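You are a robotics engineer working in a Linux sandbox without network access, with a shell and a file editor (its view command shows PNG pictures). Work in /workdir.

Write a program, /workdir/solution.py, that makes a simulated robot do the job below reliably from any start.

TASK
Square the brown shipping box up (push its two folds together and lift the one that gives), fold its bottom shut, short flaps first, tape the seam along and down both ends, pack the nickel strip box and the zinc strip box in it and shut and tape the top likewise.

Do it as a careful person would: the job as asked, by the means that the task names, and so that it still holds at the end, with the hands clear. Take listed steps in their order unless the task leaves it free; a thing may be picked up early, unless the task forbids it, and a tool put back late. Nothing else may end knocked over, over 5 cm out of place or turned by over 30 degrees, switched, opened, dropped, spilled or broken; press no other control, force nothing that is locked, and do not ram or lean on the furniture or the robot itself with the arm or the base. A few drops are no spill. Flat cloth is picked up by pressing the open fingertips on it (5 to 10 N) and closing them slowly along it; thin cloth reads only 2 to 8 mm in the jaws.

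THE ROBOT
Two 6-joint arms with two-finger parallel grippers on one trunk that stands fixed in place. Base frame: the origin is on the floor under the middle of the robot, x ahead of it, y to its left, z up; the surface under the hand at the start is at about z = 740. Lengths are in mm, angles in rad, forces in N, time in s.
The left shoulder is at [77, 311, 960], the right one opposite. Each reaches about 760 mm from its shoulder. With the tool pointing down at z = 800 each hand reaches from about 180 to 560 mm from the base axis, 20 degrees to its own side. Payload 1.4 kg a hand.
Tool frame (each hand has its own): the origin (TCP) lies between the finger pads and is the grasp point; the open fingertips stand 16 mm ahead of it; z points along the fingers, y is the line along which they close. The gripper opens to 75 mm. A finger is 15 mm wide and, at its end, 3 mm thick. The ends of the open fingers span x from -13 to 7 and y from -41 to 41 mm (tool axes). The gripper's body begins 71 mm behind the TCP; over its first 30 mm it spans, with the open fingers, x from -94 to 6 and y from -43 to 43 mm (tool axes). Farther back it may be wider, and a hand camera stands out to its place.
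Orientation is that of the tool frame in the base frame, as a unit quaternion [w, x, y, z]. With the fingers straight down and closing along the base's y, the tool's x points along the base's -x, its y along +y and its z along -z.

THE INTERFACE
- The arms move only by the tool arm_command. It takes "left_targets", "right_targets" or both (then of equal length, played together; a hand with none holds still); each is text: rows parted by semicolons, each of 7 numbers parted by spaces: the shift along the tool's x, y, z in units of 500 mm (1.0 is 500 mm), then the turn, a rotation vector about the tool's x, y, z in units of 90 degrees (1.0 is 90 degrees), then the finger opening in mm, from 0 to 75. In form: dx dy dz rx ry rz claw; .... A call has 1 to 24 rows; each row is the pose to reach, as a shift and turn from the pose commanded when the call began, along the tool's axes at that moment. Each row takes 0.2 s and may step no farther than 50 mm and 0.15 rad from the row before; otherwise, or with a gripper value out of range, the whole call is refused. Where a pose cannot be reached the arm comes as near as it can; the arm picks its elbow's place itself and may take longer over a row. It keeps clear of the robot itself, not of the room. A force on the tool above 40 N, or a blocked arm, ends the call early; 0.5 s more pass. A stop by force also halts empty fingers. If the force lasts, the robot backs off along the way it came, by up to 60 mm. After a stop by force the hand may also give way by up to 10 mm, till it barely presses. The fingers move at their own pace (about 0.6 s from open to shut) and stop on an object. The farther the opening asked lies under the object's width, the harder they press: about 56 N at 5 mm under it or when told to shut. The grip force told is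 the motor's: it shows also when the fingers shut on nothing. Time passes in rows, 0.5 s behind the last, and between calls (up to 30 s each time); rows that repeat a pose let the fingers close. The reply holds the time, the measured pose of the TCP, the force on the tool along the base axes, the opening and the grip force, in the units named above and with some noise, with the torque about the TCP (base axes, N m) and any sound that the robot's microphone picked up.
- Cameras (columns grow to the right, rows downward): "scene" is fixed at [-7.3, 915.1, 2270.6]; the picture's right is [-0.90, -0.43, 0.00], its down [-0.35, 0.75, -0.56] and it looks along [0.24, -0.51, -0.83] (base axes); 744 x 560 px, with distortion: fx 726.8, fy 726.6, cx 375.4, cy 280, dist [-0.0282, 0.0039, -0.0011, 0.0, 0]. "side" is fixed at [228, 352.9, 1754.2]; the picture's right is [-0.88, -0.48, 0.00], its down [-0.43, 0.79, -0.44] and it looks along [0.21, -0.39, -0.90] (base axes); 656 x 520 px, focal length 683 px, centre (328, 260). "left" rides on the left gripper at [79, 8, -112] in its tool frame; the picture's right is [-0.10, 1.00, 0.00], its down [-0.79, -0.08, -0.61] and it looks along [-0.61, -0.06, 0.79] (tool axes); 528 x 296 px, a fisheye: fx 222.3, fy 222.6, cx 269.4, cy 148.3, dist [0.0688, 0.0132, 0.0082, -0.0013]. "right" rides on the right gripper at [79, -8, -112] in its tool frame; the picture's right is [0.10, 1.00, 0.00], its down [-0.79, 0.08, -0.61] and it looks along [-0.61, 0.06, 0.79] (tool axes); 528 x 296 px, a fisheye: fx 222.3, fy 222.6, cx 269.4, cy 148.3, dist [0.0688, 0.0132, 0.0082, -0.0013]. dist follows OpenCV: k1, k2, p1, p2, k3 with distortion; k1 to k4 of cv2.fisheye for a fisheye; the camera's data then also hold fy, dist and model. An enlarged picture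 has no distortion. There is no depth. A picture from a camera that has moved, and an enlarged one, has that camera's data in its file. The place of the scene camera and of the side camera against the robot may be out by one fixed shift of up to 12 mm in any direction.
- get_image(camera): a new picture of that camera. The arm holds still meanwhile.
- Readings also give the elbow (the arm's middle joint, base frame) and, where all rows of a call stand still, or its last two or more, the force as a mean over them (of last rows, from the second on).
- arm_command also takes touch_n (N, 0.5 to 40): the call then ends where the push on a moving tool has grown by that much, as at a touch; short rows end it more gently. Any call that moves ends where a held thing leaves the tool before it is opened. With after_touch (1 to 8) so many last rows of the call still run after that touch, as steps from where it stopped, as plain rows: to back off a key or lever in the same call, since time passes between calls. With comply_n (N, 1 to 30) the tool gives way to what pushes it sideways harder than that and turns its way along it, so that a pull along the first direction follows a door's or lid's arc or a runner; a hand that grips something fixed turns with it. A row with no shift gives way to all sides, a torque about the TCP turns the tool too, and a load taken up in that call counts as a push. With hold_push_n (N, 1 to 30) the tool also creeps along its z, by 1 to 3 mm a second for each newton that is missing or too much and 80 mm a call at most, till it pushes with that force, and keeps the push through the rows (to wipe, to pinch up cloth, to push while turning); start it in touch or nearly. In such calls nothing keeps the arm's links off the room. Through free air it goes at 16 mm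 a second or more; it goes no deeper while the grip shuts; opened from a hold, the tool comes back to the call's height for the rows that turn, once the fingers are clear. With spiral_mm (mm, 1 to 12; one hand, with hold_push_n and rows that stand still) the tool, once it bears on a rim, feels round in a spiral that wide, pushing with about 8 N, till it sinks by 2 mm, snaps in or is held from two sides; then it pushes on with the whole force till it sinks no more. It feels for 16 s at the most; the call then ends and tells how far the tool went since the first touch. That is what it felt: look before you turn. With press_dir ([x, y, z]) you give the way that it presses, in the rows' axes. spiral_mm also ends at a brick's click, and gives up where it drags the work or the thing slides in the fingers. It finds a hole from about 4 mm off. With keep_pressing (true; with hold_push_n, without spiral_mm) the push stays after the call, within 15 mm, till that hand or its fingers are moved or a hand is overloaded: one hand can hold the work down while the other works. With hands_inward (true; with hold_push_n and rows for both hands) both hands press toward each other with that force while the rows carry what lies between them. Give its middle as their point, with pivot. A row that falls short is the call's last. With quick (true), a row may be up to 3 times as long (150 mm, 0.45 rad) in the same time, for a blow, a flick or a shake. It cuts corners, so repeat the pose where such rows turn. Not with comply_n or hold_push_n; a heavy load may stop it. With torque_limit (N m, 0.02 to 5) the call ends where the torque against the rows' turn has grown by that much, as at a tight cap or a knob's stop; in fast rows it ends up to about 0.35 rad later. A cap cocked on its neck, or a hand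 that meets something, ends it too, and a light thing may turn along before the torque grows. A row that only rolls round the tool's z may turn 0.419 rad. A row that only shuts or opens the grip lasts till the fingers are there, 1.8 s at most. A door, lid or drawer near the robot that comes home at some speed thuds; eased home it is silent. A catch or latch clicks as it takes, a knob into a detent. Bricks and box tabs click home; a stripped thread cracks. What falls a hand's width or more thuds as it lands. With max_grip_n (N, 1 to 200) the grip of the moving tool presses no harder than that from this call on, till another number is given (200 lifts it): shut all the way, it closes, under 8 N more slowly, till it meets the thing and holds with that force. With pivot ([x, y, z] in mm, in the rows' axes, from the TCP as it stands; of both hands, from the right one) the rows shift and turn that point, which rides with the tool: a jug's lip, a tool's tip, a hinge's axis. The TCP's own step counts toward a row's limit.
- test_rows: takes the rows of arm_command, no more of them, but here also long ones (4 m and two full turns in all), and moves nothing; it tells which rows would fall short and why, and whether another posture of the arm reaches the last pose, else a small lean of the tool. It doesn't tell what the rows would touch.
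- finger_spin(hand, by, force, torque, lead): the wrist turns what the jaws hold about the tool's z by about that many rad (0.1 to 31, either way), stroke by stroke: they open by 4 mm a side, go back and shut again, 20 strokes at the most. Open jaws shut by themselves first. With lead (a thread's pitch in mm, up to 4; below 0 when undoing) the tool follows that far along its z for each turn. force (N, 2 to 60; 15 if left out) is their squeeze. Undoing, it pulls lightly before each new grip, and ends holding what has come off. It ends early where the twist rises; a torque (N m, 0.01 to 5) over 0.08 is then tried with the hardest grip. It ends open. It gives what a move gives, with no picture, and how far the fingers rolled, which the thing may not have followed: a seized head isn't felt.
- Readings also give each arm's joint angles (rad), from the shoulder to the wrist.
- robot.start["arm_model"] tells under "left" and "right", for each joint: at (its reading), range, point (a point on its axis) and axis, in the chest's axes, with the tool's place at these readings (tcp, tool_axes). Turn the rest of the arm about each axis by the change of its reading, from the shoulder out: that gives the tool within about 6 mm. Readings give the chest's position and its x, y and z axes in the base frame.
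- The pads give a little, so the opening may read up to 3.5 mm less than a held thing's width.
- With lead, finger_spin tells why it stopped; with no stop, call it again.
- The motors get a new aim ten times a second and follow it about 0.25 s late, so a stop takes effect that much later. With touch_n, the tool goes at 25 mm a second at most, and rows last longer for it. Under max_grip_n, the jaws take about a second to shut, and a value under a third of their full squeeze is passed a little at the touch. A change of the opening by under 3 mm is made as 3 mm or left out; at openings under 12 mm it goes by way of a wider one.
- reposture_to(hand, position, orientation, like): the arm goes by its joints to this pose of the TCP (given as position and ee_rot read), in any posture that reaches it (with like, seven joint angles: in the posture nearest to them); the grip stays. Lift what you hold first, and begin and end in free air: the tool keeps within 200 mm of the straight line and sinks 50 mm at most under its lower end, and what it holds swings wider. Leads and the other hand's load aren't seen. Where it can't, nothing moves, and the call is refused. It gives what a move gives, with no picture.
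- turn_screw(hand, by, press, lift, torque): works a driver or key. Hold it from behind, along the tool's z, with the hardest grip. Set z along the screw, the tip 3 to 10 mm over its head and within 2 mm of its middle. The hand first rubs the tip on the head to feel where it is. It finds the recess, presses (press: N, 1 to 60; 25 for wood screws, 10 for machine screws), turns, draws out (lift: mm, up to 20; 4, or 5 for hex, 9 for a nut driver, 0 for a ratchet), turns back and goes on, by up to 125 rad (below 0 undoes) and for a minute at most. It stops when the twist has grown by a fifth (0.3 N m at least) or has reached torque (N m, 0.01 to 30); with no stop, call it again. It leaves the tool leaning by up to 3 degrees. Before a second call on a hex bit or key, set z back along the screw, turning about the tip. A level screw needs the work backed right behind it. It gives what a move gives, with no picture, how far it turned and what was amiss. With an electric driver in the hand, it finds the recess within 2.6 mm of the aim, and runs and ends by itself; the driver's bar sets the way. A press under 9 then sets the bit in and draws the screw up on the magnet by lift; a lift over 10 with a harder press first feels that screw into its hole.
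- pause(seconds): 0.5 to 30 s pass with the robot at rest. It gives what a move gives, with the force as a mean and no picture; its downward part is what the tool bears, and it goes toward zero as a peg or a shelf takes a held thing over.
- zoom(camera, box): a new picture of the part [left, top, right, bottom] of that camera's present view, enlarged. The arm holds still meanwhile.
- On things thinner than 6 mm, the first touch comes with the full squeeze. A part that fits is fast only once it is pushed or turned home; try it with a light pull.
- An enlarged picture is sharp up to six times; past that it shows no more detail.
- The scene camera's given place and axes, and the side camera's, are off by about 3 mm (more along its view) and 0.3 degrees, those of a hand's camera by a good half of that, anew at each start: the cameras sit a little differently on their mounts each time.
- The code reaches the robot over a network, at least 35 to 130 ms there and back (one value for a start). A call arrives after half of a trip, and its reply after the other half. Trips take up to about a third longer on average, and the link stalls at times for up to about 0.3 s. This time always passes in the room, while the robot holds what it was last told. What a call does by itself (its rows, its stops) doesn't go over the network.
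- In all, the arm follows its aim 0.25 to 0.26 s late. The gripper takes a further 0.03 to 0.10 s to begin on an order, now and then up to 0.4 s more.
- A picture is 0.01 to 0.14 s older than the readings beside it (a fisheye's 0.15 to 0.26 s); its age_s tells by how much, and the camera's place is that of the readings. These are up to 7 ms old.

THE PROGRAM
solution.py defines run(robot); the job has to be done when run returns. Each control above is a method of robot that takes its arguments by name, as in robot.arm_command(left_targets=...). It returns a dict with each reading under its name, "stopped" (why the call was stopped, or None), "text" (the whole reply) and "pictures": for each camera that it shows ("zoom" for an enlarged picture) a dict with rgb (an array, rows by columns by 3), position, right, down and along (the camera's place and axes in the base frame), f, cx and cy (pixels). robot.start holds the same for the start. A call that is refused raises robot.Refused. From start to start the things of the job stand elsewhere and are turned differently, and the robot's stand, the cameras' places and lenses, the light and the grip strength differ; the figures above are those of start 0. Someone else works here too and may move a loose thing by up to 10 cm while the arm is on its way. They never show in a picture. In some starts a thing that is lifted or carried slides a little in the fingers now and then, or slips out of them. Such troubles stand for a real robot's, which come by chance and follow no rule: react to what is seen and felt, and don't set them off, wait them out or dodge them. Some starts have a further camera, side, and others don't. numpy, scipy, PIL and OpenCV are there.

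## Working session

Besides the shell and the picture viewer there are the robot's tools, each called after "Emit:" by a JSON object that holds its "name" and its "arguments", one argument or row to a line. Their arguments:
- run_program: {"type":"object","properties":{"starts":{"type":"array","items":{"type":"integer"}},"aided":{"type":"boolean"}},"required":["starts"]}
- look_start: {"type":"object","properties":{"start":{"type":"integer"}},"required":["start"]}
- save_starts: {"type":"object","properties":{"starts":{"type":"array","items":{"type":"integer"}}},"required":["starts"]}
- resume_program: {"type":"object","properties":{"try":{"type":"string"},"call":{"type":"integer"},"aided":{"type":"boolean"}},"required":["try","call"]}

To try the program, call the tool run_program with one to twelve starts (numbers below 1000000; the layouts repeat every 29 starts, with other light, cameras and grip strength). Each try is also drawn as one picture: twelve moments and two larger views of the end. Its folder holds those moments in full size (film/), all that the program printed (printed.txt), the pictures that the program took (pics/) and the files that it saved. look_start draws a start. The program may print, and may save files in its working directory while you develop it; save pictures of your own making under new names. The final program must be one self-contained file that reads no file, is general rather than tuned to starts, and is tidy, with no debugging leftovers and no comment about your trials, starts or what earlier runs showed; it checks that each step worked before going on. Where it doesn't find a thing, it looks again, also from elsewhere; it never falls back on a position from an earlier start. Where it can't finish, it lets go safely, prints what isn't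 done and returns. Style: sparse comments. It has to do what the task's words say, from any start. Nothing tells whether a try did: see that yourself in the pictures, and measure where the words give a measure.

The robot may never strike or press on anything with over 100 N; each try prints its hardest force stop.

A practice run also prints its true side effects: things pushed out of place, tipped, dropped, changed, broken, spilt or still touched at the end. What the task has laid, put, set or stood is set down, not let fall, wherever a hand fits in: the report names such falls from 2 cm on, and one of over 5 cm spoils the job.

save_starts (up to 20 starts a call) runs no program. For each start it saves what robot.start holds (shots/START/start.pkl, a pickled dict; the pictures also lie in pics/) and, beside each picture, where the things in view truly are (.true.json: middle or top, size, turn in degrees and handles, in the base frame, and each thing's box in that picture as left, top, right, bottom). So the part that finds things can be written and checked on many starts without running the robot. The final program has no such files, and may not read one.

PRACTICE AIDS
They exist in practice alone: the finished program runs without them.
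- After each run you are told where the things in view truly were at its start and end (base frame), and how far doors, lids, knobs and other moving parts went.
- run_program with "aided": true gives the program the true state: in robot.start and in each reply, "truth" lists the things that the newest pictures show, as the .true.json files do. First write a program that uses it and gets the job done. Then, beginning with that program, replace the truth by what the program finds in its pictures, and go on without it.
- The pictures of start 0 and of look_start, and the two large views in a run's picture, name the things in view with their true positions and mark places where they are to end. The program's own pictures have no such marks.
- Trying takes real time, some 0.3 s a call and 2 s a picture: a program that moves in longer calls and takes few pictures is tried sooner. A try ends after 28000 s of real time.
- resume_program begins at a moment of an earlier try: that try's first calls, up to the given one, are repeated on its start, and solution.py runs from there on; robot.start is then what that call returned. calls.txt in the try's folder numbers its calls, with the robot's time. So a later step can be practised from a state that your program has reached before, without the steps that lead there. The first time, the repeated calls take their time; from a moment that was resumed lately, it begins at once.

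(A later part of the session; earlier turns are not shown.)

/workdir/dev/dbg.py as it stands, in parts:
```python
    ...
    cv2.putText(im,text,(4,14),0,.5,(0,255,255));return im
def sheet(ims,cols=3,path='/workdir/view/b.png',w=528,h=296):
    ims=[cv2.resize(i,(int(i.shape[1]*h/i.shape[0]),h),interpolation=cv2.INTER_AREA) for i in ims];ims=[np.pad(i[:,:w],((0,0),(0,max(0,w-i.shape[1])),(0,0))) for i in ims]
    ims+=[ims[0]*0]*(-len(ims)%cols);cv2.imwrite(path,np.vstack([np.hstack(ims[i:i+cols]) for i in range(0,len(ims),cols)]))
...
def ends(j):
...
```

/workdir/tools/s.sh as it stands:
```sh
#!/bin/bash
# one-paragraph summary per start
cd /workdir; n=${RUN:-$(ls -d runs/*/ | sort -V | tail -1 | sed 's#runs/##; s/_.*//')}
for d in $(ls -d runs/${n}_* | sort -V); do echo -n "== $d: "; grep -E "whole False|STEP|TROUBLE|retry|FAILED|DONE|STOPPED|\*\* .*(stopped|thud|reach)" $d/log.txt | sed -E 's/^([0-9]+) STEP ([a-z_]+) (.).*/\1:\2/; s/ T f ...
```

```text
truly, parts that move: brown shipping box back wall turns from 90 (shut) to 0 (open) degrees: 178 at the start, 45 to 178 on the way, 90.3 at the end; brown shipping box back top flap turns from 90 (shut) to 0 (open) degrees: 0 at the start, -2.4 to 90.3 on the way, 89.5 at the end; brown shipping box front top flap turns from 90 (shut) to 0 (open) degrees: 0 at the start, -1.9 to 90.4 on the way, 90.3 at the end; brown shipping box right wall turns from 90 (shut) to 0 (open) degrees: 2 at the start, 2 to 135 on the way, 89.7 at the end; brown shipping box left wall turns from 90 (shut) to 0 (open) degrees: 2 at the start, 2 to 135 on the way, 89.7 at the end; brown shipping box right top flap turns from 90 (shut) to 0 (open) degrees: -0 at the start, -0 to 129.3 on the way, 90 at the end; brown shipping box left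 top flap turns from 90 (shut) to 0 (open) degrees: 0 at the start, 0 to 129.4 on the way, 90 at the end; brown shipping box back bottom flap turns from 90 (shut) to 0 (open) degrees: 0 at the start, -3.2 to 90.4 on the way, 90 at the end

start 92: the program ran to its end; ended at 1759 s after 861 calls; force stops 0; side effects: none; picture: runs/104_start92/film.png
truly, at the start (base frame, mm): brown shipping box middle [412.0, -162.0, 742.0], turned -74.0 degrees; nickel strip box middle [318.0, 72.0, 758.0], turned 49.0 degrees; brown shipping box inside top [374.0, -173.0, 813.0], turned -74.0 degrees; zinc strip box middle [506.0, 42.0, 758.0], turned 75.0 degrees; brown shipping box front bottom flap middle [334.0, -185.0, 742.0], turned to 0.0 degrees (shut 90.0, open 0.0); brown shipping box left bottom flap middle [329.0, -155.0, 748.0], turned to 0.0 degrees (shut 90.0, open 0.0); brown shipping box back bottom flap middle [373.0, -319.0, 751.0], turned to 0.0 degrees (shut 90.0, open 0.0); brown shipping box left wall middle [403.0, -133.0, 748.0], turned to 2.0 degrees (shut 90.0, open 0.0); brown shipping box right bottom flap middle [386.0, -347.0, 744.0], turned to -0.0 degrees (shut 90.0, open 0.0); brown shipping box back wall middle [451.0, -296.0, 751.0], turned to 178.0 degrees (shut 90.0, open 0.0); brown shipping box right wall middle [460.0, -325.0, 744.0], turned to 2.0 degrees (shut 90.0, open 0.0); brown shipping box left top flap middle [477.0, -111.0, 748.0], turned to 0.0 degrees (shut 90.0, open 0.0); brown shipping box front top flap middle [490.0, -139.0, 742.0], turned to 0.0 degrees (shut 90.0, open 0.0); brown shipping box back top flap middle [529.0, -273.0, 751.0], turned to 0.0 degrees (shut 90.0, open 0.0); brown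 shipping box right top flap middle [534.0, -303.0, 744.0], turned to -0.0 degrees (shut 90.0, open 0.0); box leaflet middle [673.0, -155.0, 873.0], turned -85.0 degrees
truly, at the end (base frame, mm): brown shipping box middle [381.0, 52.0, 787.0], turned 16.0 degrees; nickel strip box middle [431.0, 3.0, 765.0], turned -74.0 degrees; brown shipping box inside top [401.0, -17.0, 748.0], turned 16.0 degrees; zinc strip box middle [384.0, -28.0, 764.0], turned 106.0 degrees; brown shipping box left top flap middle [337.0, -35.0, 829.0], turned to 90.0 degrees (shut 90.0, open 0.0); brown shipping box back top flap middle [411.0, -52.0, 833.0], turned to 90.0 degrees (shut 90.0, open 0.0); brown shipping box back wall middle [421.0, -86.0, 787.0], turned to 90.4 degrees (shut 90.0, open 0.0); brown shipping box left wall middle [303.0, -45.0, 787.0], turned to 89.6 degrees (shut 90.0, open 0.0); red tape gun middle [445.0, -531.0, 769.0], turned 1.0 degrees; brown shipping box front top flap middle [391.0, 17.0, 833.0], turned to 90.3 degrees (shut 90.0, open 0.0); brown shipping box left bottom flap middle [337.0, -35.0, 745.0], turned to 89.7 degrees (shut 90.0, open 0.0); brown shipping box back bottom flap middle [411.0, -52.0, 742.0], turned to 90.0 degrees (shut 90.0, open 0.0); brown shipping box front bottom flap middle [391.0, 17.0, 742.0], turned to 90.0 degrees (shut 90.0, open 0.0); brown shipping box right wall middle [499.0, 10.0, 787.0], turned to 89.6 degrees (shut 90.0, open 0.0)
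truly, parts that move: brown shipping box front bottom flap turns from 90 (shut) to 0 (open) degrees: 0 at the start, -0.6 to 90.3 on the way, 90 at the end; brown shipping box left bottom flap turns from 90 (shut) to 0 (open) degrees: 0 at the start, 0 to 142.7 on the way, 89.7 at the end; brown shipping box back bottom flap turns from 90 (shut) to 0 (open) degrees: 0 at the start, -2 to 90.4 on the way, 90 at the end; brown shipping box left wall turns from 90 (shut) to 0 (open) degrees: 2 at the start, 2 to 135 on the way, 89.6 at the end; brown shipping box right bottom flap turns from 90 (shut) to 0 (open) degrees: -0 at the start, -0 to 144 on the way, 89.7 at the end; brown shipping box back wall turns from 90 (shut) to 0 (open) degrees: 178 at the start, 45 to 178 on the way, 90.4 at the end; brown shipping box right wall turns from 90 (shut) to 0 (open) degrees: 2 at the start, 2 to 135 on the way, 89.6 at the end; brown shipping box left top flap turns from 90 (shut) to 0 (open) degrees: 0 at the start, 0 to 129.3 on the way, 90 at the end

start 102: the program ran to its end; ended at 2101 s after 974 calls; force stops 2, the hardest at 40 N; side effects: none; picture: runs/104_start102/film.png
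truly, at the start (base frame, mm): brown shipping box middle [403.0, -123.0, 742.0], turned -104.0 degrees; nickel strip box middle [325.0, 116.0, 758.0], turned -85.0 degrees; brown shipping box inside top [365.0, -114.0, 813.0], turned -104.0 degrees; zinc strip box middle [441.0, 130.0, 758.0], turned 43.0 degrees; brown shipping box back bottom flap middle [291.0, -240.0, 751.0], turned to 0.0 degrees (shut 90.0, open 0.0); brown shipping box back wall middle [370.0, -259.0, 751.0], turned to 178.0 degrees (shut 90.0, open 0.0); brown shipping box front bottom flap middle [324.0, -104.0, 742.0], turned to 0.0 degrees (shut 90.0, open 0.0); brown shipping box left bottom flap middle [335.0, -76.0, 748.0], turned to 0.0 degrees (shut 90.0, open 0.0); brown shipping box left wall middle [410.0, -94.0, 748.0], turned to 2.0 degrees (shut 90.0, open 0.0); brown shipping box back top flap middle [449.0, -279.0, 751.0], turned to 0.0 degrees (shut 90.0, open 0.0); brown shipping box front top flap middle [482.0, -143.0, 742.0], turned to 0.0 degrees (shut 90.0, open 0.0); brown shipping box left top flap middle [486.0, -113.0, 748.0], turned to 0.0 degrees (shut 90.0, open 0.0); red tape gun middle [422.0, -488.0, 769.0], turned 2.0 degrees; box leaflet middle [681.0, -157.0, 873.0], turned -105.0 degrees
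truly, at the end (base frame, mm): brown shipping box middle [417.0, -31.0, 787.0], turned 7.0 degrees; nickel strip box middle [465.0, -88.0, 765.0], turned -84.0 degrees; brown shipping box inside top [426.0, -103.0, 748.0], turned 7.0 degrees; zinc strip box middle [412.0, -106.0, 764.0], turned -83.0 degrees; brown shipping box left top flap middle [327.0, -115.0, 865.0], turned to 1.0 degrees (shut 90.0, open 0.0); brown shipping box back top flap middle [436.0, -162.0, 867.0], turned to 20.0 degrees (shut 90.0, open 0.0); brown shipping box back wall middle [437.0, -174.0, 787.0], turned to 90.8 degrees (shut 90.0, open 0.0); brown shipping box left wall middle [326.0, -115.0, 787.0], turned to 89.2 degrees (shut 90.0, open 0.0); red tape gun middle [413.0, -527.0, 769.0], turned 3.0 degrees; brown shipping box front top flap middle [422.0, -65.0, 843.0], turned to 74.5 degrees (shut 90.0, open 0.0); brown shipping box left bottom flap middle [362.0, -110.0, 745.0], turned to 89.7 degrees (shut 90.0, open 0.0); brown shipping box back bottom flap middle [433.0, -138.0, 742.0], turned to 90.0 degrees (shut 90.0, open 0.0); brown shipping box right top flap middle [528.0, -90.0, 865.0], turned to 1.0 degrees (shut 90.0, open 0.0); brown shipping box front bottom flap middle [422.0, -67.0, 742.0], turned to 90.0 degrees (shut 90.0, open 0.0); brown shipping box right wall middle [528.0, -90.0, 787.0], turned to 89.2 degrees (shut 90.0, open 0.0)
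truly, parts that move: brown shipping box back bottom flap turns from 90 (shut) to 0 (open) degrees: 0 at the start, -2.5 to 90.4 on the way, 90 at the end; brown shipping box back wall turns from 90 (shut) to 0 (open) degrees: 178 at the start, 45 to 178 on the way, 90.8 at the end; brown shipping box front bottom flap turns from 90 (shut) to 0 (open) degrees: 0 at the start, -0.7 to 90.3 on the way, 90 at the end; brown shipping box left bottom flap turns from 90 (shut) to 0 (open) degrees: 0 at the start, 0 to 141.6 on the way, 89.7 at the end; brown shipping box left wall turns from 90 (shut) to 0 (open) degrees: 2 at the start, 2 to 135 on the way, 89.2 at the end; brown shipping box back top flap turns from 90 (shut) to 0 (open) degrees: 0 at the start, -2.4 to 38.7 on the way, 20 at the end; brown shipping box front top flap turns from 90 (shut) to 0 (open) degrees: 0 at the start, -2 to 125 on the way, 74.5 at the end; brown shipping box left top flap turns from 90 (shut) to 0 (open) degrees: 0 at the start, 0 to 2.7 on the way, 1 at the end

start 105: the program ran to its end; ended at 2316 s after 1297 calls; force stops 0; side effects: none; picture: runs/104_start105/film.png
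truly, at the start (base frame, mm): brown shipping box middle [363.0, -40.0, 742.0], turned -74.0 degrees; nickel strip box middle [290.0, 216.0, 758.0], turned 47.0 degrees; brown shipping box inside top [325.0, -52.0, 813.0], turned -74.0 degrees; zinc strip box middle [484.0, 155.0, 758.0], turned 33.0 degrees; brown shipping box left bottom flap middle [281.0, -33.0, 748.0], turned to 0.0 degrees (shut 90.0, open 0.0); brown shipping box front bottom flap middle [285.0, -63.0, 742.0], turned to 0.0 degrees (shut 90.0, open 0.0); brown shipping box left wall middle [355.0, -12.0, 748.0], turned to 2.0 degrees (shut 90.0, open 0.0); brown shipping box back bottom flap middle [325.0, -198.0, 751.0], turned to 0.0 degrees (shut 90.0, open 0.0); brown shipping box left top flap middle [429.0, 10.0, 748.0], turned to 0.0 degrees (shut 90.0, open 0.0); brown shipping box back wall middle [403.0, -175.0, 751.0], turned to 178.0 degrees (shut 90.0, open 0.0); brown shipping box right bottom flap middle [337.0, -225.0, 744.0], turned to -0.0 degrees (shut 90.0, open 0.0); brown shipping box front top flap middle [442.0, -18.0, 742.0], turned to 0.0 degrees (shut 90.0, open 0.0); brown shipping box right wall middle [411.0, -204.0, 744.0], turned to 2.0 degrees (shut 90.0, open 0.0); brown shipping box back top flap middle [481.0, -152.0, 751.0], turned to 0.0 degrees (shut 90.0, open 0.0); brown shipping box right top flap middle [485.0, -182.0, 744.0], turned to -0.0 degrees (shut 90.0, open 0.0); box leaflet middle [674.0, -54.0, 873.0], turned -93.0 degrees
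truly, at the end (base frame, mm): brown shipping box middle [391.0, 18.0, 787.0], turned 13.0 degrees; nickel strip box middle [438.0, -36.0, 765.0], turned 105.0 degrees; brown shipping box inside top [408.0, -52.0, 748.0], turned 13.0 degrees; zinc strip box middle [376.0, -58.0, 765.0], turned -77.0 degrees; red tape gun middle [405.0, -436.0, 769.0], turned 8.0 degrees; brown shipping box left top flap middle [344.0, -67.0, 829.0], turned to 90.0 degrees (shut 90.0, open 0.0); brown shipping box back top flap middle [418.0, -87.0, 833.0], turned to 90.0 degrees (shut 90.0, open 0.0); brown shipping box back wall middle [426.0, -122.0, 787.0], turned to 90.6 degrees (shut 90.0, open 0.0); brown shipping box left wall middle [309.0, -76.0, 787.0], turned to 89.4 degrees (shut 90.0, open 0.0); brown shipping box front top flap middle [399.0, -17.0, 833.0], turned to 90.3 degrees (shut 90.0, open 0.0); brown shipping box left bottom flap middle [344.0, -67.0, 745.0], turned to 89.7 degrees (shut 90.0, open 0.0); brown shipping box back bottom flap middle [418.0, -87.0, 742.0], turned to 90.0 degrees (shut 90.0, open 0.0); brown shipping box right top flap middle [473.0, -37.0, 829.0], turned to 90.0 degrees (shut 90.0, open 0.0); brown shipping box front bottom flap middle [399.0, -17.0, 742.0], turned to 90.0 degrees (shut 90.0, open 0.0); brown shipping box right wall middle [508.0, -29.0, 787.0], turned to 89.4 degrees (shut 90.0, open 0.0); brown shipping box right bottom flap middle [473.0, -37.0, 745.0], turned to 89.7 degrees (shut 90.0, open 0.0)
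truly, parts that move: brown shipping box left bottom flap turns from 90 (shut) to 0 (open) degrees: 0 at the start, 0 to 141.9 on the way, 89.7 at the end; brown shipping box front bottom flap turns from 90 (shut) to 0 (open) degrees: 0 at the start, -1.2 to 90.3 on the way, 90 at the end; brown shipping box left wall turns from 90 (shut) to 0 (open) degrees: 2 at the start, 2 to 135 on the way, 89.4 at the end; brown shipping box back bottom flap turns from 90 (shut) to 0 (open) degrees: 0 at the start, -4.2 to 90.4 on the way, 90 at the end; brown shipping box left top flap turns from 90 (shut) to 0 (open) degrees: 0 at the start, 0 to 129.4 on the way, 90 at the end; brown shipping box back wall turns from 90 (shut) to 0 (open) degrees: 178 at the start, 45 to 178 on the way, 90.6 at the end; brown shipping box right bottom flap turns from 90 (shut) to 0 (open) degrees: -0 at the start, -0 to 143.8 on the way, 89.7 at the end; brown shipping box front top flap turns from 90 (shut) to 0 (open) degrees: 0 at the start, -2 to 90.3 on the way, 90.3 at the end

start 68: the program ran to its end; ended at 2040 s after 1170 calls; force stops 0; side effects: none; picture: runs/104_start68/film.png
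truly, at the start (base frame, mm): brown shipping box middle [452.0, -91.0, 742.0], turned -106.0 degrees; nickel strip box middle [375.0, 137.0, 758.0], turned -178.0 degrees; brown shipping box inside top [414.0, -80.0, 813.0], turned -106.0 degrees; zinc strip box middle [552.0, 120.0, 758.0], turned 119.0 degrees; red tape gun middle [439.0, -438.0, 769.0], turned 5.0 degrees; brown shipping box left bottom flap middle [386.0, -41.0, 748.0], turned to 0.0 degrees (shut 90.0, open 0.0); brown shipping box front bottom flap middle [374.0, -68.0, 742.0], turned to 0.0 degrees (shut 90.0, open 0.0); brown shipping box left wall middle [460.0, -62.0, 748.0], turned to 2.0 degrees (shut 90.0, open 0.0); brown shipping box right wall middle [405.0, -255.0, 744.0], turned to 2.0 degrees (shut 90.0, open 0.0); brown shipping box right top flap middle [479.0, -276.0, 744.0], turned to -0.0 degrees (shut 90.0, open 0.0); brown shipping box right bottom flap middle [330.0, -233.0, 744.0], turned to -0.0 degrees (shut 90.0, open 0.0); brown shipping box back wall middle [413.0, -225.0, 751.0], turned to 178.0 degrees (shut 90.0, open 0.0); brown shipping box left top flap middle [534.0, -84.0, 748.0], turned to 0.0 degrees (shut 90.0, open 0.0); brown shipping box back top flap middle [491.0, -248.0, 751.0], turned to 0.0 degrees (shut 90.0, open 0.0); brown shipping box back bottom flap middle [335.0, -203.0, 751.0], turned to 0.0 degrees (shut 90.0, open 0.0); brown shipping box front top flap middle [530.0, -114.0, 742.0], turned to 0.0 degrees (shut 90.0, open 0.0)
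truly, at the end (base frame, mm): brown shipping box middle [449.0, -227.0, 787.0], turned 180.0 degrees; nickel strip box middle [429.0, -164.0, 764.0], turned -90.0 degrees; brown shipping box inside top [449.0, -155.0, 748.0], turned 180.0 degrees; zinc strip box middle [482.0, -153.0, 765.0], turned 90.0 degrees; brown shipping box right top flap middle [383.0, -155.0, 829.0], turned to 89.9 degrees (shut 90.0, open 0.0); brown shipping box front top flap middle [449.0, -192.0, 833.0], turned to 90.2 degrees (shut 90.0, open 0.0); brown shipping box right wall middle [347.0, -155.0, 787.0], turned to 89.8 degrees (shut 90.0, open 0.0); brown shipping box back top flap middle [449.0, -119.0, 833.0], turned to 90.3 degrees (shut 90.0, open 0.0); red tape gun middle [440.0, -435.0, 769.0], turned 5.0 degrees; brown shipping box left top flap middle [515.0, -156.0, 829.0], turned to 89.9 degrees (shut 90.0, open 0.0); brown shipping box front bottom flap middle [449.0, -192.0, 742.0], turned to 90.0 degrees (shut 90.0, open 0.0); brown shipping box back wall middle [449.0, -84.0, 787.0], turned to 90.2 degrees (shut 90.0, open 0.0); brown shipping box back bottom flap middle [449.0, -119.0, 742.0], turned to 90.0 degrees (shut 90.0, open 0.0); brown shipping box left wall middle [551.0, -156.0, 787.0], turned to 89.8 degrees (shut 90.0, open 0.0); brown shipping box left bottom flap middle [515.0, -156.0, 745.0], turned to 89.7 degrees (shut 90.0, open 0.0)
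truly, parts that move: brown shipping box left bottom flap turns from 90 (shut) to 0 (open) degrees: 0 at the start, 0 to 141.3 on the way, 89.7 at the end; brown shipping box front bottom flap turns from 90 (shut) to 0 (open) degrees: 0 at the start, -0.6 to 90.3 on the way, 90 at the end; brown shipping box left wall turns from 90 (shut) to 0 (open) degrees: 2 at the start, 2 to 135 on the way, 89.8 at the end; brown shipping box right wall turns from 90 (shut) to 0 (open) degrees: 2 at the start, 2 to 135 on the way, 89.8 at the end; brown shipping box right top flap turns from 90 (shut) to 0 (open) degrees: -0 at the start, -0.1 to 129.3 on the way, 89.9 at the end; brown shipping box right bottom flap turns from 90 (shut) to 0 (open) degrees: -0 at the start, -0 to 143.7 on the way, 89.7 at the end; brown shipping box back wall turns from 90 (shut) to 0 (open) degrees: 178 at the start, 45 to 178 on the way, 90.2 at the end; brown shipping box left top flap turns from 90 (shut) to 0 (open) degrees: 0 at the start, 0 to 129.3 on the way, 89.9 at the end

start 72: the program ran to its end; ended at 1436 s after 776 calls; force stops 0; side effects: none; picture: runs/104_start72/film.png
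truly, at the start (base frame, mm): brown shipping box middle [404.0, -153.0, 742.0], turned -81.0 degrees; nickel strip box middle [315.0, 91.0, 758.0], turned -105.0 degrees; brown shipping box inside top [365.0, -158.0, 813.0], turned -81.0 degrees; zinc strip box middle [475.0, 106.0, 758.0], turned 25.0 degrees; brown shipping box left bottom flap middle [323.0, -134.0, 748.0], turned to 0.0 degrees (shut 90.0, open 0.0); brown shipping box front bottom flap middle [324.0, -165.0, 742.0], turned to 0.0 degrees (shut 90.0, open 0.0); brown shipping box left wall middle [399.0, -123.0, 748.0], turned to 2.0 degrees (shut 90.0, open 0.0); brown shipping box back bottom flap middle [345.0, -303.0, 751.0], turned to 0.0 degrees (shut 90.0, open 0.0); brown shipping box back wall middle [425.0, -291.0, 751.0], turned to 178.0 degrees (shut 90.0, open 0.0); brown shipping box left top flap middle [476.0, -111.0, 748.0], turned to 0.0 degrees (shut 90.0, open 0.0); brown shipping box front top flap middle [484.0, -140.0, 742.0], turned to 0.0 degrees (shut 90.0, open 0.0); brown shipping box right bottom flap middle [353.0, -332.0, 744.0], turned to -0.0 degrees (shut 90.0, open 0.0); brown shipping box right wall middle [430.0, -321.0, 744.0], turned to 2.0 degrees (shut 90.0, open 0.0); brown shipping box back top flap middle [505.0, -279.0, 751.0], turned to 0.0 degrees (shut 90.0, open 0.0); brown shipping box right top flap middle [506.0, -309.0, 744.0], turned to -0.0 degrees (shut 90.0, open 0.0); box leaflet middle [707.0, -78.0, 873.0], turned -79.0 degrees
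truly, at the end (base frame, mm): brown shipping box middle [443.0, -71.0, 787.0], turned 1.0 degrees; nickel strip box middle [475.0, -132.0, 765.0], turned -87.0 degrees; brown shipping box inside top [444.0, -143.0, 748.0], turned 1.0 degrees; zinc strip box middle [410.0, -142.0, 765.0], turned -90.0 degrees; brown shipping box left top flap middle [378.0, -144.0, 829.0], turned to 90.0 degrees (shut 90.0, open 0.0); brown shipping box back top flap middle [445.0, -179.0, 833.0], turned to 90.1 degrees (shut 90.0, open 0.0); brown shipping box left wall middle [343.0, -144.0, 787.0], turned to 89.8 degrees (shut 90.0, open 0.0); brown shipping box back wall middle [445.0, -215.0, 787.0], turned to 90.2 degrees (shut 90.0, open 0.0); brown shipping box front top flap middle [444.0, -107.0, 833.0], turned to 90.3 degrees (shut 90.0, open 0.0); brown shipping box left bottom flap middle [378.0, -144.0, 745.0], turned to 89.7 degrees (shut 90.0, open 0.0); brown shipping box right top flap middle [511.0, -142.0, 829.0], turned to 90.0 degrees (shut 90.0, open 0.0); brown shipping box back bottom flap middle [445.0, -179.0, 742.0], turned to 90.0 degrees (shut 90.0, open 0.0); red tape gun middle [508.0, -486.0, 769.0], turned -4.0 degrees; brown shipping box front bottom flap middle [444.0, -107.0, 742.0], turned to 90.0 degrees (shut 90.0, open 0.0); brown shipping box right wall middle [546.0, -141.0, 787.0], turned to 89.8 degrees (shut 90.0, open 0.0)
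truly, parts that move: brown shipping box left bottom flap turns from 90 (shut) to 0 (open) degrees: 0 at the start, 0 to 141.5 on the way, 89.7 at the end; brown shipping box front bottom flap turns from 90 (shut) to 0 (open) degrees: 0 at the start, -0.2 to 90.3 on the way, 90 at the end; brown shipping box left wall turns from 90 (shut) to 0 (open) degrees: 2 at the start, 2 to 135 on the way, 89.8 at the end; brown shipping box back bottom flap turns from 90 (shut) to 0 (open) degrees: 0 at the start, -2 to 90.4 on the way, 90 at the end; brown shipping box back wall turns from 90 (shut) to 0 (open) degrees: 178 at the start, 45 to 178 on the way, 90.2 at the end; brown shipping box left top flap turns from 90 (shut) to 0 (open) degrees: 0 at the start, 0 to 129.4 on the way, 90 at the end; brown shipping box front top flap turns from 90 (shut) to 0 (open) degrees: 0 at the start, -3.4 to 90.3 on the way, 90.3 at the end; brown shipping box right bottom flap turns from 90 (shut) to 0 (open) degrees: -0 at the start, -0 to 143.5 on the way, 89.7 at the end

start 65: the program ran to its end; ended at 1728 s after 933 calls; force stops 0; side effects: none; picture: runs/104_start65/film.png
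truly, at the start (base frame, mm): brown shipping box middle [410.0, -128.0, 742.0], turned -73.0 degrees; nickel strip box middle [425.0, 120.0, 758.0], turned -4.0 degrees; brown shipping box inside top [372.0, -140.0, 813.0], turned -73.0 degrees; zinc strip box middle [568.0, 70.0, 758.0], turned -123.0 degrees; brown shipping box left bottom flap middle [327.0, -123.0, 748.0], turned to 0.0 degrees (shut 90.0, open 0.0); brown shipping box front bottom flap middle [332.0, -153.0, 742.0], turned to 0.0 degrees (shut 90.0, open 0.0); brown shipping box left wall middle [401.0, -100.0, 748.0], turned to 2.0 degrees (shut 90.0, open 0.0); brown shipping box back bottom flap middle [374.0, -286.0, 751.0], turned to 0.0 degrees (shut 90.0, open 0.0); brown shipping box back wall middle [452.0, -262.0, 751.0], turned to 178.0 degrees (shut 90.0, open 0.0); brown shipping box left top flap middle [475.0, -76.0, 748.0], turned to 0.0 degrees (shut 90.0, open 0.0); brown shipping box right bottom flap middle [387.0, -314.0, 744.0], turned to -0.0 degrees (shut 90.0, open 0.0); brown shipping box front top flap middle [488.0, -104.0, 742.0], turned to 0.0 degrees (shut 90.0, open 0.0); brown shipping box right wall middle [461.0, -291.0, 744.0], turned to 2.0 degrees (shut 90.0, open 0.0); brown shipping box back top flap middle [530.0, -237.0, 751.0], turned to 0.0 degrees (shut 90.0, open 0.0)
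truly, at the end (base frame, mm): brown shipping box middle [456.0, -92.0, 787.0], turned -2.0 degrees; nickel strip box middle [475.0, -152.0, 764.0], turned -92.0 degrees; brown shipping box inside top [453.0, -163.0, 748.0], turned -2.0 degrees; zinc strip box middle [416.0, -157.0, 765.0], turned -94.0 degrees; brown shipping box left top flap middle [387.0, -161.0, 829.0], turned to 89.7 degrees (shut 90.0, open 0.0); brown shipping box back top flap middle [452.0, -200.0, 833.0], turned to 90.0 degrees (shut 90.0, open 0.0); brown shipping box left wall middle [351.0, -159.0, 787.0], turned to 89.9 degrees (shut 90.0, open 0.0); brown shipping box back wall middle [450.0, -235.0, 787.0], turned to 90.1 degrees (shut 90.0, open 0.0); brown shipping box front top flap middle [454.0, -127.0, 833.0], turned to 90.0 degrees (shut 90.0, open 0.0); brown shipping box left bottom flap middle [387.0, -161.0, 745.0], turned to 89.7 degrees (shut 90.0, open 0.0); brown shipping box back bottom flap middle [452.0, -200.0, 742.0], turned to 90.0 degrees (shut 90.0, open 0.0); brown shipping box front bottom flap middle [454.0, -127.0, 742.0], turned to 90.0 degrees (shut 90.0, open 0.0); red tape gun middle [570.0, -447.0, 769.0], turned 3.0 degrees
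truly, parts that move: brown shipping box left bottom flap turns from 90 (shut) to 0 (open) degrees: 0 at the start, -0.1 to 143 on the way, 89.7 at the end; brown shipping box front bottom flap turns from 90 (shut) to 0 (open) degrees: 0 at the start, -3 to 90.3 on the way, 90 at the end; brown shipping box left wall turns from 90 (shut) to 0 (open) degrees: 2 at the start, 2 to 135 on the way, 89.9 at the end; brown shipping box back bottom flap turns from 90 (shut) to 0 (open) degrees: 0 at the start, -2.7 to 90.4 on the way, 90 at the end; brown shipping box back wall turns from 90 (shut) to 0 (open) degrees: 178 at the start, 45 to 178 on the way, 90.1 at the end; brown shipping box left top flap turns from 90 (shut) to 0 (open) degrees: 0 at the start, 0 to 129.4 on the way, 89.7 at the end; brown shipping box right bottom flap turns from 90 (shut) to 0 (open) degrees: -0 at the start, -0 to 143.3 on the way, 89.7 at the end; brown shipping box front top flap turns from 90 (shut) to 0 (open) degrees: 0 at the start, -3 to 90.3 on the way, 90 at the end

start 89: the program ran to its end; ended at 1459 s after 770 calls; force stops 0; side effects: none; picture: runs/104_start89/film.png
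truly, at the start (base frame, mm): brown shipping box middle [377.0, -64.0, 742.0], turned -62.0 degrees; nickel strip box middle [370.0, 113.0, 758.0], turned 147.0 degrees; brown shipping box inside top [342.0, -83.0, 813.0], turned -62.0 degrees; zinc strip box middle [560.0, 111.0, 758.0], turned 104.0 degrees; brown shipping box left bottom flap middle [295.0, -74.0, 748.0], turned to 0.0 degrees (shut 90.0, open 0.0); brown shipping box front bottom flap middle [305.0, -102.0, 742.0], turned to 0.0 degrees (shut 90.0, open 0.0); brown shipping box left wall middle [363.0, -38.0, 748.0], turned to 2.0 degrees (shut 90.0, open 0.0); brown shipping box back bottom flap middle [371.0, -226.0, 751.0], turned to 0.0 degrees (shut 90.0, open 0.0); brown shipping box back wall middle [443.0, -188.0, 751.0], turned to 178.0 degrees (shut 90.0, open 0.0); brown shipping box right bottom flap middle [388.0, -251.0, 744.0], turned to -0.0 degrees (shut 90.0, open 0.0); brown shipping box left top flap middle [432.0, -1.0, 748.0], turned to 0.0 degrees (shut 90.0, open 0.0); brown shipping box front top flap middle [449.0, -26.0, 742.0], turned to 0.0 degrees (shut 90.0, open 0.0); brown shipping box right wall middle [457.0, -215.0, 744.0], turned to 2.0 degrees (shut 90.0, open 0.0); brown shipping box back top flap middle [514.0, -150.0, 751.0], turned to 0.0 degrees (shut 90.0, open 0.0); brown shipping box right top flap middle [525.0, -178.0, 744.0], turned to -0.0 degrees (shut 90.0, open 0.0); red tape gun middle [519.0, -381.0, 769.0], turned 0.0 degrees
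truly, at the end (base frame, mm): brown shipping box middle [438.0, -71.0, 787.0], turned 2.0 degrees; nickel strip box middle [460.0, -131.0, 764.0], turned 92.0 degrees; zinc strip box middle [405.0, -140.0, 765.0], turned -89.0 degrees; brown shipping box left top flap middle [374.0, -145.0, 829.0], turned to 89.7 degrees (shut 90.0, open 0.0); brown shipping box back top flap middle [441.0, -179.0, 833.0], turned to 90.0 degrees (shut 90.0, open 0.0); brown shipping box left wall middle [338.0, -146.0, 787.0], turned to 89.8 degrees (shut 90.0, open 0.0); brown shipping box back wall middle [442.0, -215.0, 787.0], turned to 90.2 degrees (shut 90.0, open 0.0); brown shipping box front top flap middle [439.0, -107.0, 833.0], turned to 90.1 degrees (shut 90.0, open 0.0); brown shipping box left bottom flap middle [374.0, -145.0, 745.0], turned to 89.7 degrees (shut 90.0, open 0.0); brown shipping box right top flap middle [506.0, -141.0, 829.0], turned to 89.7 degrees (shut 90.0, open 0.0); brown shipping box back bottom flap middle [441.0, -179.0, 742.0], turned to 90.0 degrees (shut 90.0, open 0.0); red tape gun middle [537.0, -384.0, 769.0], turned -1.0 degrees; brown shipping box front bottom flap middle [439.0, -107.0, 742.0], turned to 90.0 degrees (shut 90.0, open 0.0); brown shipping box right wall middle [542.0, -140.0, 787.0], turned to 89.8 degrees (shut 90.0, open 0.0)
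truly, parts that move: brown shipping box left bottom flap turns from 90 (shut) to 0 (open) degrees: 0 at the start, 0 to 141.8 on the way, 89.7 at the end; brown shipping box front bottom flap turns from 90 (shut) to 0 (open) degrees: 0 at the start, -0.8 to 90.3 on the way, 90 at the end; brown shipping box left wall turns from 90 (shut) to 0 (open) degrees: 2 at the start, 2 to 135 on the way, 89.8 at the end; brown shipping box back bottom flap turns from 90 (shut) to 0 (open) degrees: 0 at the start, -2 to 90.4 on the way, 90 at the end; brown shipping box back wall turns from 90 (shut) to 0 (open) degrees: 178 at the start, 45 to 178 on the way, 90.2 at the end; brown shipping box right bottom flap turns from 90 (shut) to 0 (open) degrees: -0 at the start, -0 to 143.7 on the way, 89.7 at the end; brown shipping box left top flap turns from 90 (shut) to 0 (open) degrees: 0 at the start, 0 to 129.3 on the way, 89.7 at the end; brown shipping box front top flap turns from 90 (shut) to 0 (open) degrees: 0 at the start, -1.5 to 90.3 on the way, 90.1 at the end

start 93: the program ran to its end; ended at 1425 s after 755 calls; force stops 0; side effects: none; picture: runs/104_start93/film.png
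truly, at the start (base frame, mm): brown shipping box middle [519.0, -44.0, 742.0], turned -117.0 degrees; nickel strip box middle [376.0, 110.0, 758.0], turned -90.0 degrees; brown shipping box inside top [484.0, -26.0, 813.0], turned -117.0 degrees; zinc strip box middle [595.0, 261.0, 758.0], turned 125.0 degrees; brown shipping box back bottom flap middle [384.0, -132.0, 751.0], turned to 0.0 degrees (shut 90.0, open 0.0); brown shipping box right bottom flap middle [374.0, -161.0, 744.0], turned to -0.0 degrees (shut 90.0, open 0.0); brown shipping box back wall middle [457.0, -169.0, 751.0], turned to 178.0 degrees (shut 90.0, open 0.0); brown shipping box front bottom flap middle [447.0, -7.0, 742.0], turned to 0.0 degrees (shut 90.0, open 0.0); brown shipping box left bottom flap middle [464.0, 18.0, 748.0], turned to 0.0 degrees (shut 90.0, open 0.0); brown shipping box back top flap middle [529.0, -205.0, 751.0], turned to 0.0 degrees (shut 90.0, open 0.0); brown shipping box left wall middle [533.0, -17.0, 748.0], turned to 2.0 degrees (shut 90.0, open 0.0); brown shipping box front top flap middle [592.0, -80.0, 742.0], turned to 0.0 degrees (shut 90.0, open 0.0); brown shipping box left top flap middle [602.0, -52.0, 748.0], turned to 0.0 degrees (shut 90.0, open 0.0); red tape gun middle [484.0, -377.0, 769.0], turned -5.0 degrees
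truly, at the end (base frame, mm): brown shipping box middle [441.0, -69.0, 787.0], turned 2.0 degrees; nickel strip box middle [487.0, -138.0, 765.0], turned -87.0 degrees; brown shipping box inside top [444.0, -140.0, 748.0], turned 2.0 degrees; zinc strip box middle [425.0, -134.0, 764.0], turned 93.0 degrees; brown shipping box left top flap middle [378.0, -143.0, 829.0], turned to 90.0 degrees (shut 90.0, open 0.0); brown shipping box back top flap middle [446.0, -177.0, 833.0], turned to 90.0 degrees (shut 90.0, open 0.0); brown shipping box left wall middle [342.0, -145.0, 787.0], turned to 89.9 degrees (shut 90.0, open 0.0); brown shipping box back wall middle [447.0, -212.0, 787.0], turned to 90.1 degrees (shut 90.0, open 0.0); brown shipping box front top flap middle [442.0, -104.0, 833.0], turned to 90.3 degrees (shut 90.0, open 0.0); red tape gun middle [484.0, -375.0, 769.0], turned -4.0 degrees; brown shipping box left bottom flap middle [378.0, -143.0, 745.0], turned to 89.7 degrees (shut 90.0, open 0.0); brown shipping box right top flap middle [510.0, -138.0, 829.0], turned to 90.0 degrees (shut 90.0, open 0.0); brown shipping box back bottom flap middle [446.0, -177.0, 742.0], turned to 90.0 degrees (shut 90.0, open 0.0); brown shipping box front bottom flap middle [442.0, -104.0, 742.0], turned to 90.0 degrees (shut 90.0, open 0.0); brown shipping box right wall middle [546.0, -136.0, 787.0], turned to 89.9 degrees (shut 90.0, open 0.0)
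truly, parts that move: brown shipping box back bottom flap turns from 90 (shut) to 0 (open) degrees: 0 at the start, -2.9 to 90.4 on the way, 90 at the end; brown shipping box right bottom flap turns from 90 (shut) to 0 (open) degrees: -0 at the start, -0 to 143.7 on the way, 89.7 at the end; brown shipping box back wall turns from 90 (shut) to 0 (open) degrees: 178 at the start, 45 to 178 on the way, 90.1 at the end; brown shipping box front bottom flap turns from 90 (shut) to 0 (open) degrees: 0 at the start, -0.7 to 90.3 on the way, 90 at the end; brown shipping box left bottom flap turns from 90 (shut) to 0 (open) degrees: 0 at the start, 0 to 142.5 on the way, 89.7 at the end; brown shipping box back top flap turns from 90 (shut) to 0 (open) degrees: 0 at the start, -1.6 to 90.3 on the way, 90 at the end; brown shipping box left wall turns from 90 (shut) to 0 (open) degrees: 2 at the start, 2 to 135 on the way, 89.9 at the end; brown shipping box front top flap turns from 90 (shut) to 0 (open) degrees: 0 at the start, -2.4 to 90.3 on the way, 90.3 at the end

start 96: the program ran to its end; ended at 1790 s after 907 calls; force stops 0; side effects: none; picture: runs/104_start96/film.png
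truly, at the start (base frame, mm): brown shipping box middle [442.0, -98.0, 742.0], turned -95.0 degrees; nickel strip box middle [337.0, 114.0, 758.0], turned 86.0 degrees; brown shipping box inside top [403.0, -95.0, 813.0], turned -95.0 degrees; zinc strip box middle [448.0, 142.0, 758.0], turned 105.0 degrees; brown shipping box back bottom flap middle [349.0, -231.0, 751.0], turned to 0.0 degrees (shut 90.0, open 0.0); brown shipping box front bottom flap middle [361.0, -91.0, 742.0], turned to 0.0 degrees (shut 90.0, open 0.0); brown shipping box right bottom flap middle [351.0, -261.0, 744.0], turned to -0.0 degrees (shut 90.0, open 0.0); brown shipping box left bottom flap middle [367.0, -61.0, 748.0], turned to 0.0 degrees (shut 90.0, open 0.0); brown shipping box back wall middle [430.0, -237.0, 751.0], turned to 178.0 degrees (shut 90.0, open 0.0); brown shipping box right wall middle [428.0, -268.0, 744.0], turned to 2.0 degrees (shut 90.0, open 0.0); brown shipping box left wall middle [445.0, -68.0, 748.0], turned to 2.0 degrees (shut 90.0, open 0.0); brown shipping box back top flap middle [511.0, -244.0, 751.0], turned to 0.0 degrees (shut 90.0, open 0.0); brown shipping box front top flap middle [523.0, -105.0, 742.0], turned to 0.0 degrees (shut 90.0, open 0.0); brown shipping box right top flap middle [505.0, -274.0, 744.0], turned to -0.0 degrees (shut 90.0, open 0.0); brown shipping box left top flap middle [522.0, -74.0, 748.0], turned to 0.0 degrees (shut 90.0, open 0.0); red tape gun middle [468.0, -417.0, 769.0], turned 7.0 degrees
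truly, at the end (base frame, mm): brown shipping box middle [431.0, -48.0, 787.0], turned 4.0 degrees; nickel strip box middle [468.0, -107.0, 765.0], turned 94.0 degrees; brown shipping box inside top [436.0, -120.0, 748.0], turned 4.0 degrees; zinc strip box middle [415.0, -117.0, 764.0], turned 94.0 degrees; brown shipping box left top flap middle [370.0, -124.0, 829.0], turned to 89.7 degrees (shut 90.0, open 0.0); brown shipping box back top flap middle [438.0, -156.0, 833.0], turned to 90.0 degrees (shut 90.0, open 0.0); brown shipping box left wall middle [334.0, -127.0, 787.0], turned to 89.8 degrees (shut 90.0, open 0.0); brown shipping box back wall middle [441.0, -192.0, 787.0], turned to 90.2 degrees (shut 90.0, open 0.0); red tape gun middle [467.0, -416.0, 769.0], turned 7.0 degrees; brown shipping box front top flap middle [433.0, -84.0, 833.0], turned to 90.0 degrees (shut 90.0, open 0.0); brown shipping box left bottom flap middle [370.0, -124.0, 745.0], turned to 89.7 degrees (shut 90.0, open 0.0); brown shipping box back bottom flap middle [438.0, -156.0, 742.0], turned to 90.0 degrees (shut 90.0, open 0.0); brown shipping box front bottom flap middle [433.0, -84.0, 742.0], turned to 90.0 degrees (shut 90.0, open 0.0); brown shipping box right wall middle [537.0, -113.0, 787.0], turned to 89.8 degrees (shut 90.0, open 0.0)
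truly, parts that move: brown shipping box back bottom flap turns from 90 (shut) to 0 (open) degrees: 0 at the start, -5.7 to 90.4 on the way, 90 at the end; brown shipping box front bottom flap turns from 90 (shut) to 0 (open) degrees: 0 at the start, -1.1 to 90.4 on the way, 90 at the end; brown shipping box right bottom flap turns from 90 (shut) to 0 (open) degrees: -0 at the start, -0 to 143.5 on the way, 89.7 at the end; brown shipping box left bottom flap turns from 90 (shut) to 0 (open) degrees: 0 at the start, 0 to 142.7 on the way, 89.7 at the end; brown shipping box back wall turns from 90 (shut) to 0 (open) degrees: 178 at the start, 45 to 178 on the way, 90.2 at the end; brown shipping box right wall turns from 90 (shut) to 0 (open) degrees: 2 at the start, 2 to 135 on the way, 89.8 at the end; brown shipping box left wall turns from 90 (shut) to 0 (open) degrees: 2 at the start, 2 to 135 on the way, 89.8 at the end; brown shipping box back top flap turns from 90 (shut) to 0 (open) degrees: 0 at the start, -2.6 to 90.3 on the way, 90 at the end
```

```bash
cd /workdir; mkdir -p old/c15a; cp src/*.py old/c15a/; N=70 tools/s.sh; cat > tools/ends.py <<'E'
import cv2,numpy as np,glob,sys
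ims=[]
for f in sorted(glob.glob('/workdir/runs/%s_*/ends.png'%sys.argv[1])):
    im=cv2.imread(f);im=np.pad(im,((0,4),(0,660-im.shape[1]),(0,0)));cv2.putText(im,f.split('/')[3][4:],(4,14),0,.5,(0,255,255));ims.append(im)
ims+=[ims[0]*0]*(len(ims)%2)
cv2.imwrite('/workdir/view/b.png',np.vstack([np.hstack(ims[i:i+2]) for i in range(0,len(ims),2)]))
E
python3 tools/ends.py 104
```

```text
== runs/104_start65: 49:drag|58 retry row 6 (left hand): the held thing left the tool; |110:open|127 TROUBLE the fold does not give|136:open|153 TROUBLE the fold does not give|162:open|186 retry the zinc is not in the left hand|223 TROUBLE the fold does not give|232:open|249 TROUBLE the fold does not give|258:open|305:up|323:fs|341:sh|342 ** reach right row 3 (row 3: joint 4 at its end (1 is at the shoulder); short by 7.0 mm and 0.0 rad) [('(2|360:seal|542:over|592:pack|622:pack|653:pack|662:sh|678:fs|696:sh|712:sh|728:seal|DONE|
== runs/104_start68: 49:drag|98:open|132 TROUBLE the fold does not give|141:open|175 TROUBLE the fold does not give|184:open|235 TROUBLE the fold does not give|244:open|290:up|308:fs|326:sh|342:seal|535:over|585:pack|615:pack|646:pack|655:sh|671:fs|689:sh|706:sh|722:seal|902 whole False|918:slide_box|938:slide_box|958:seal|DONE|
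== runs/104_start72: 49:drag|98:drag|114:open|144:up|162:fs|180:sh|196:seal|380:over|430:pack|459:pack|489:pack|498:sh|515:fs|533:sh|549:sh|565:seal|DONE|
== runs/104_start88: 49:drag|99:drag|131:open|194:up|213:fs|231:sh|247:seal|451:over|500:pack|533:pack|581:pack|590:sh|607:fs|625:sh|641:sh|657:sh|673:seal|DONE|
== runs/104_start89: 49:drag|98:drag|114:open|144:up|162:fs|180:sh|196:seal|383:over|432:pack|461:pack|495:pack|504:sh|520:fs|538:sh|554:sh|570:seal|DONE|
== runs/104_start91: 49:drag|54 retry the nickel has been moved|107:open|137:up|155:fs|173:sh|189:seal|396:over|445:pack|476:pack|509:pack|518:sh|534:fs|552:sh|568:sh|584:seal|DONE|
== runs/104_start92: 49:drag|99:open|145:up|163:fs|181:sh|197:seal|389:over|439:pack|469:pack|517:pack|526:sh|542:fs|560:sh|576:sh|592:seal|DONE|
== runs/104_start93: 49:drag|97:open|127:up|145:fs|163:sh|179:seal|368:over|418:pack|449:pack|479:pack|488:sh|504:fs|522:sh|538:sh|554:seal|DONE|
== runs/104_start96: 49:drag|75 retry row 4 (left hand): the held thing left the tool; |109:drag|125:drag|141:open|171:up|189:fs|207:fs|225:fs|243:sh|259:sh|271 ** reach right row 11 (row 11: joint 4 at its end (1 is at the shoulder); short by 6.0 mm and 0.035 rad) [|278:seal|463:over|514:pack|523 TROUBLE the nickel is not in the left hand|531:pack|563:pack|594:pack|603:sh|619:fs|637:sh|653:sh|669:seal|DONE|
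== runs/104_start102: 49:drag|98:open|146:up|164:fs|182:sh|198:seal|393:over|443:pack|473:pack|485 TROUBLE the zinc is not in the left hand|493:pack|540:pack|549:sh|565:fs|583:fs|601:fs|609 TROUBLE row 6 (left hand): the force on the tool passed its limit at 40 N (the readings are from after the|620:fs|638:sh|654:sh|670:sh|686:seal|703 TROUBLE the long flaps are not shut|712:slide_box|742:slide_box|762:slide_box|782:seal|794 TROUBLE the long flaps are not shut|803:slide_box|825:slide_box|846:slide_box|867:slide_box|888:seal|900 TROUBLE the long flaps are not shut|909:slide_box|930:seal|942 TROUBLE the long flaps are not shut|951:seal|963 TROUBLE the long flaps are not shut|FAILED a step keeps failing|
== runs/104_start105: 49:drag|81:open|89 retry the zinc is not in the left hand|103 retry row 6 (left hand): the held thing left the tool; |154:up|172:fs|190:sh|206:seal|396 whole False|412:seal|583 whole False|599:over|647:pack|678:pack|709:pack|718:sh|734:fs|752:sh|768:sh|784:seal|881 TROUBLE the tape does not stick to the box|901:slide_box|921:slide_box|941:seal|1002 TROUBLE the tape does not stick to the box|1022:slide_box|1042:slide_box|1062:slide_box|1082:seal|1250 ** reach right row 13 (row 13: joint 4 at its end (1 is at the shoulder); short by 4.0 mm and 0.017 rad) |DONE|
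== runs/104_start106: 49:drag|98:drag|114:drag|130:open|176:up|194:fs|212:sh|228:seal|392 ** reach right row 1 (row 1: joint 2, 6 at its end (1 is at the shoulder); short by 26.0 mm and 0.122 rad)|394 ** reach right row 1 (row 1: joint 6 at its end (1 is at the shoulder); short by 20.0 mm and 0.087 rad) [(|401 ** reach right the arm would meet the robot's body|406 whole False|423:seal|610:over|657:pack|687:pack|716:pack|725:sh|741:fs|759:sh|776:sh|784 ** reach left the arm can't take that pose from this posture|794:seal|853 ** reach left the arm would meet the robot's body|854 ** reach left the arm would meet the robot's body|DONE|
```

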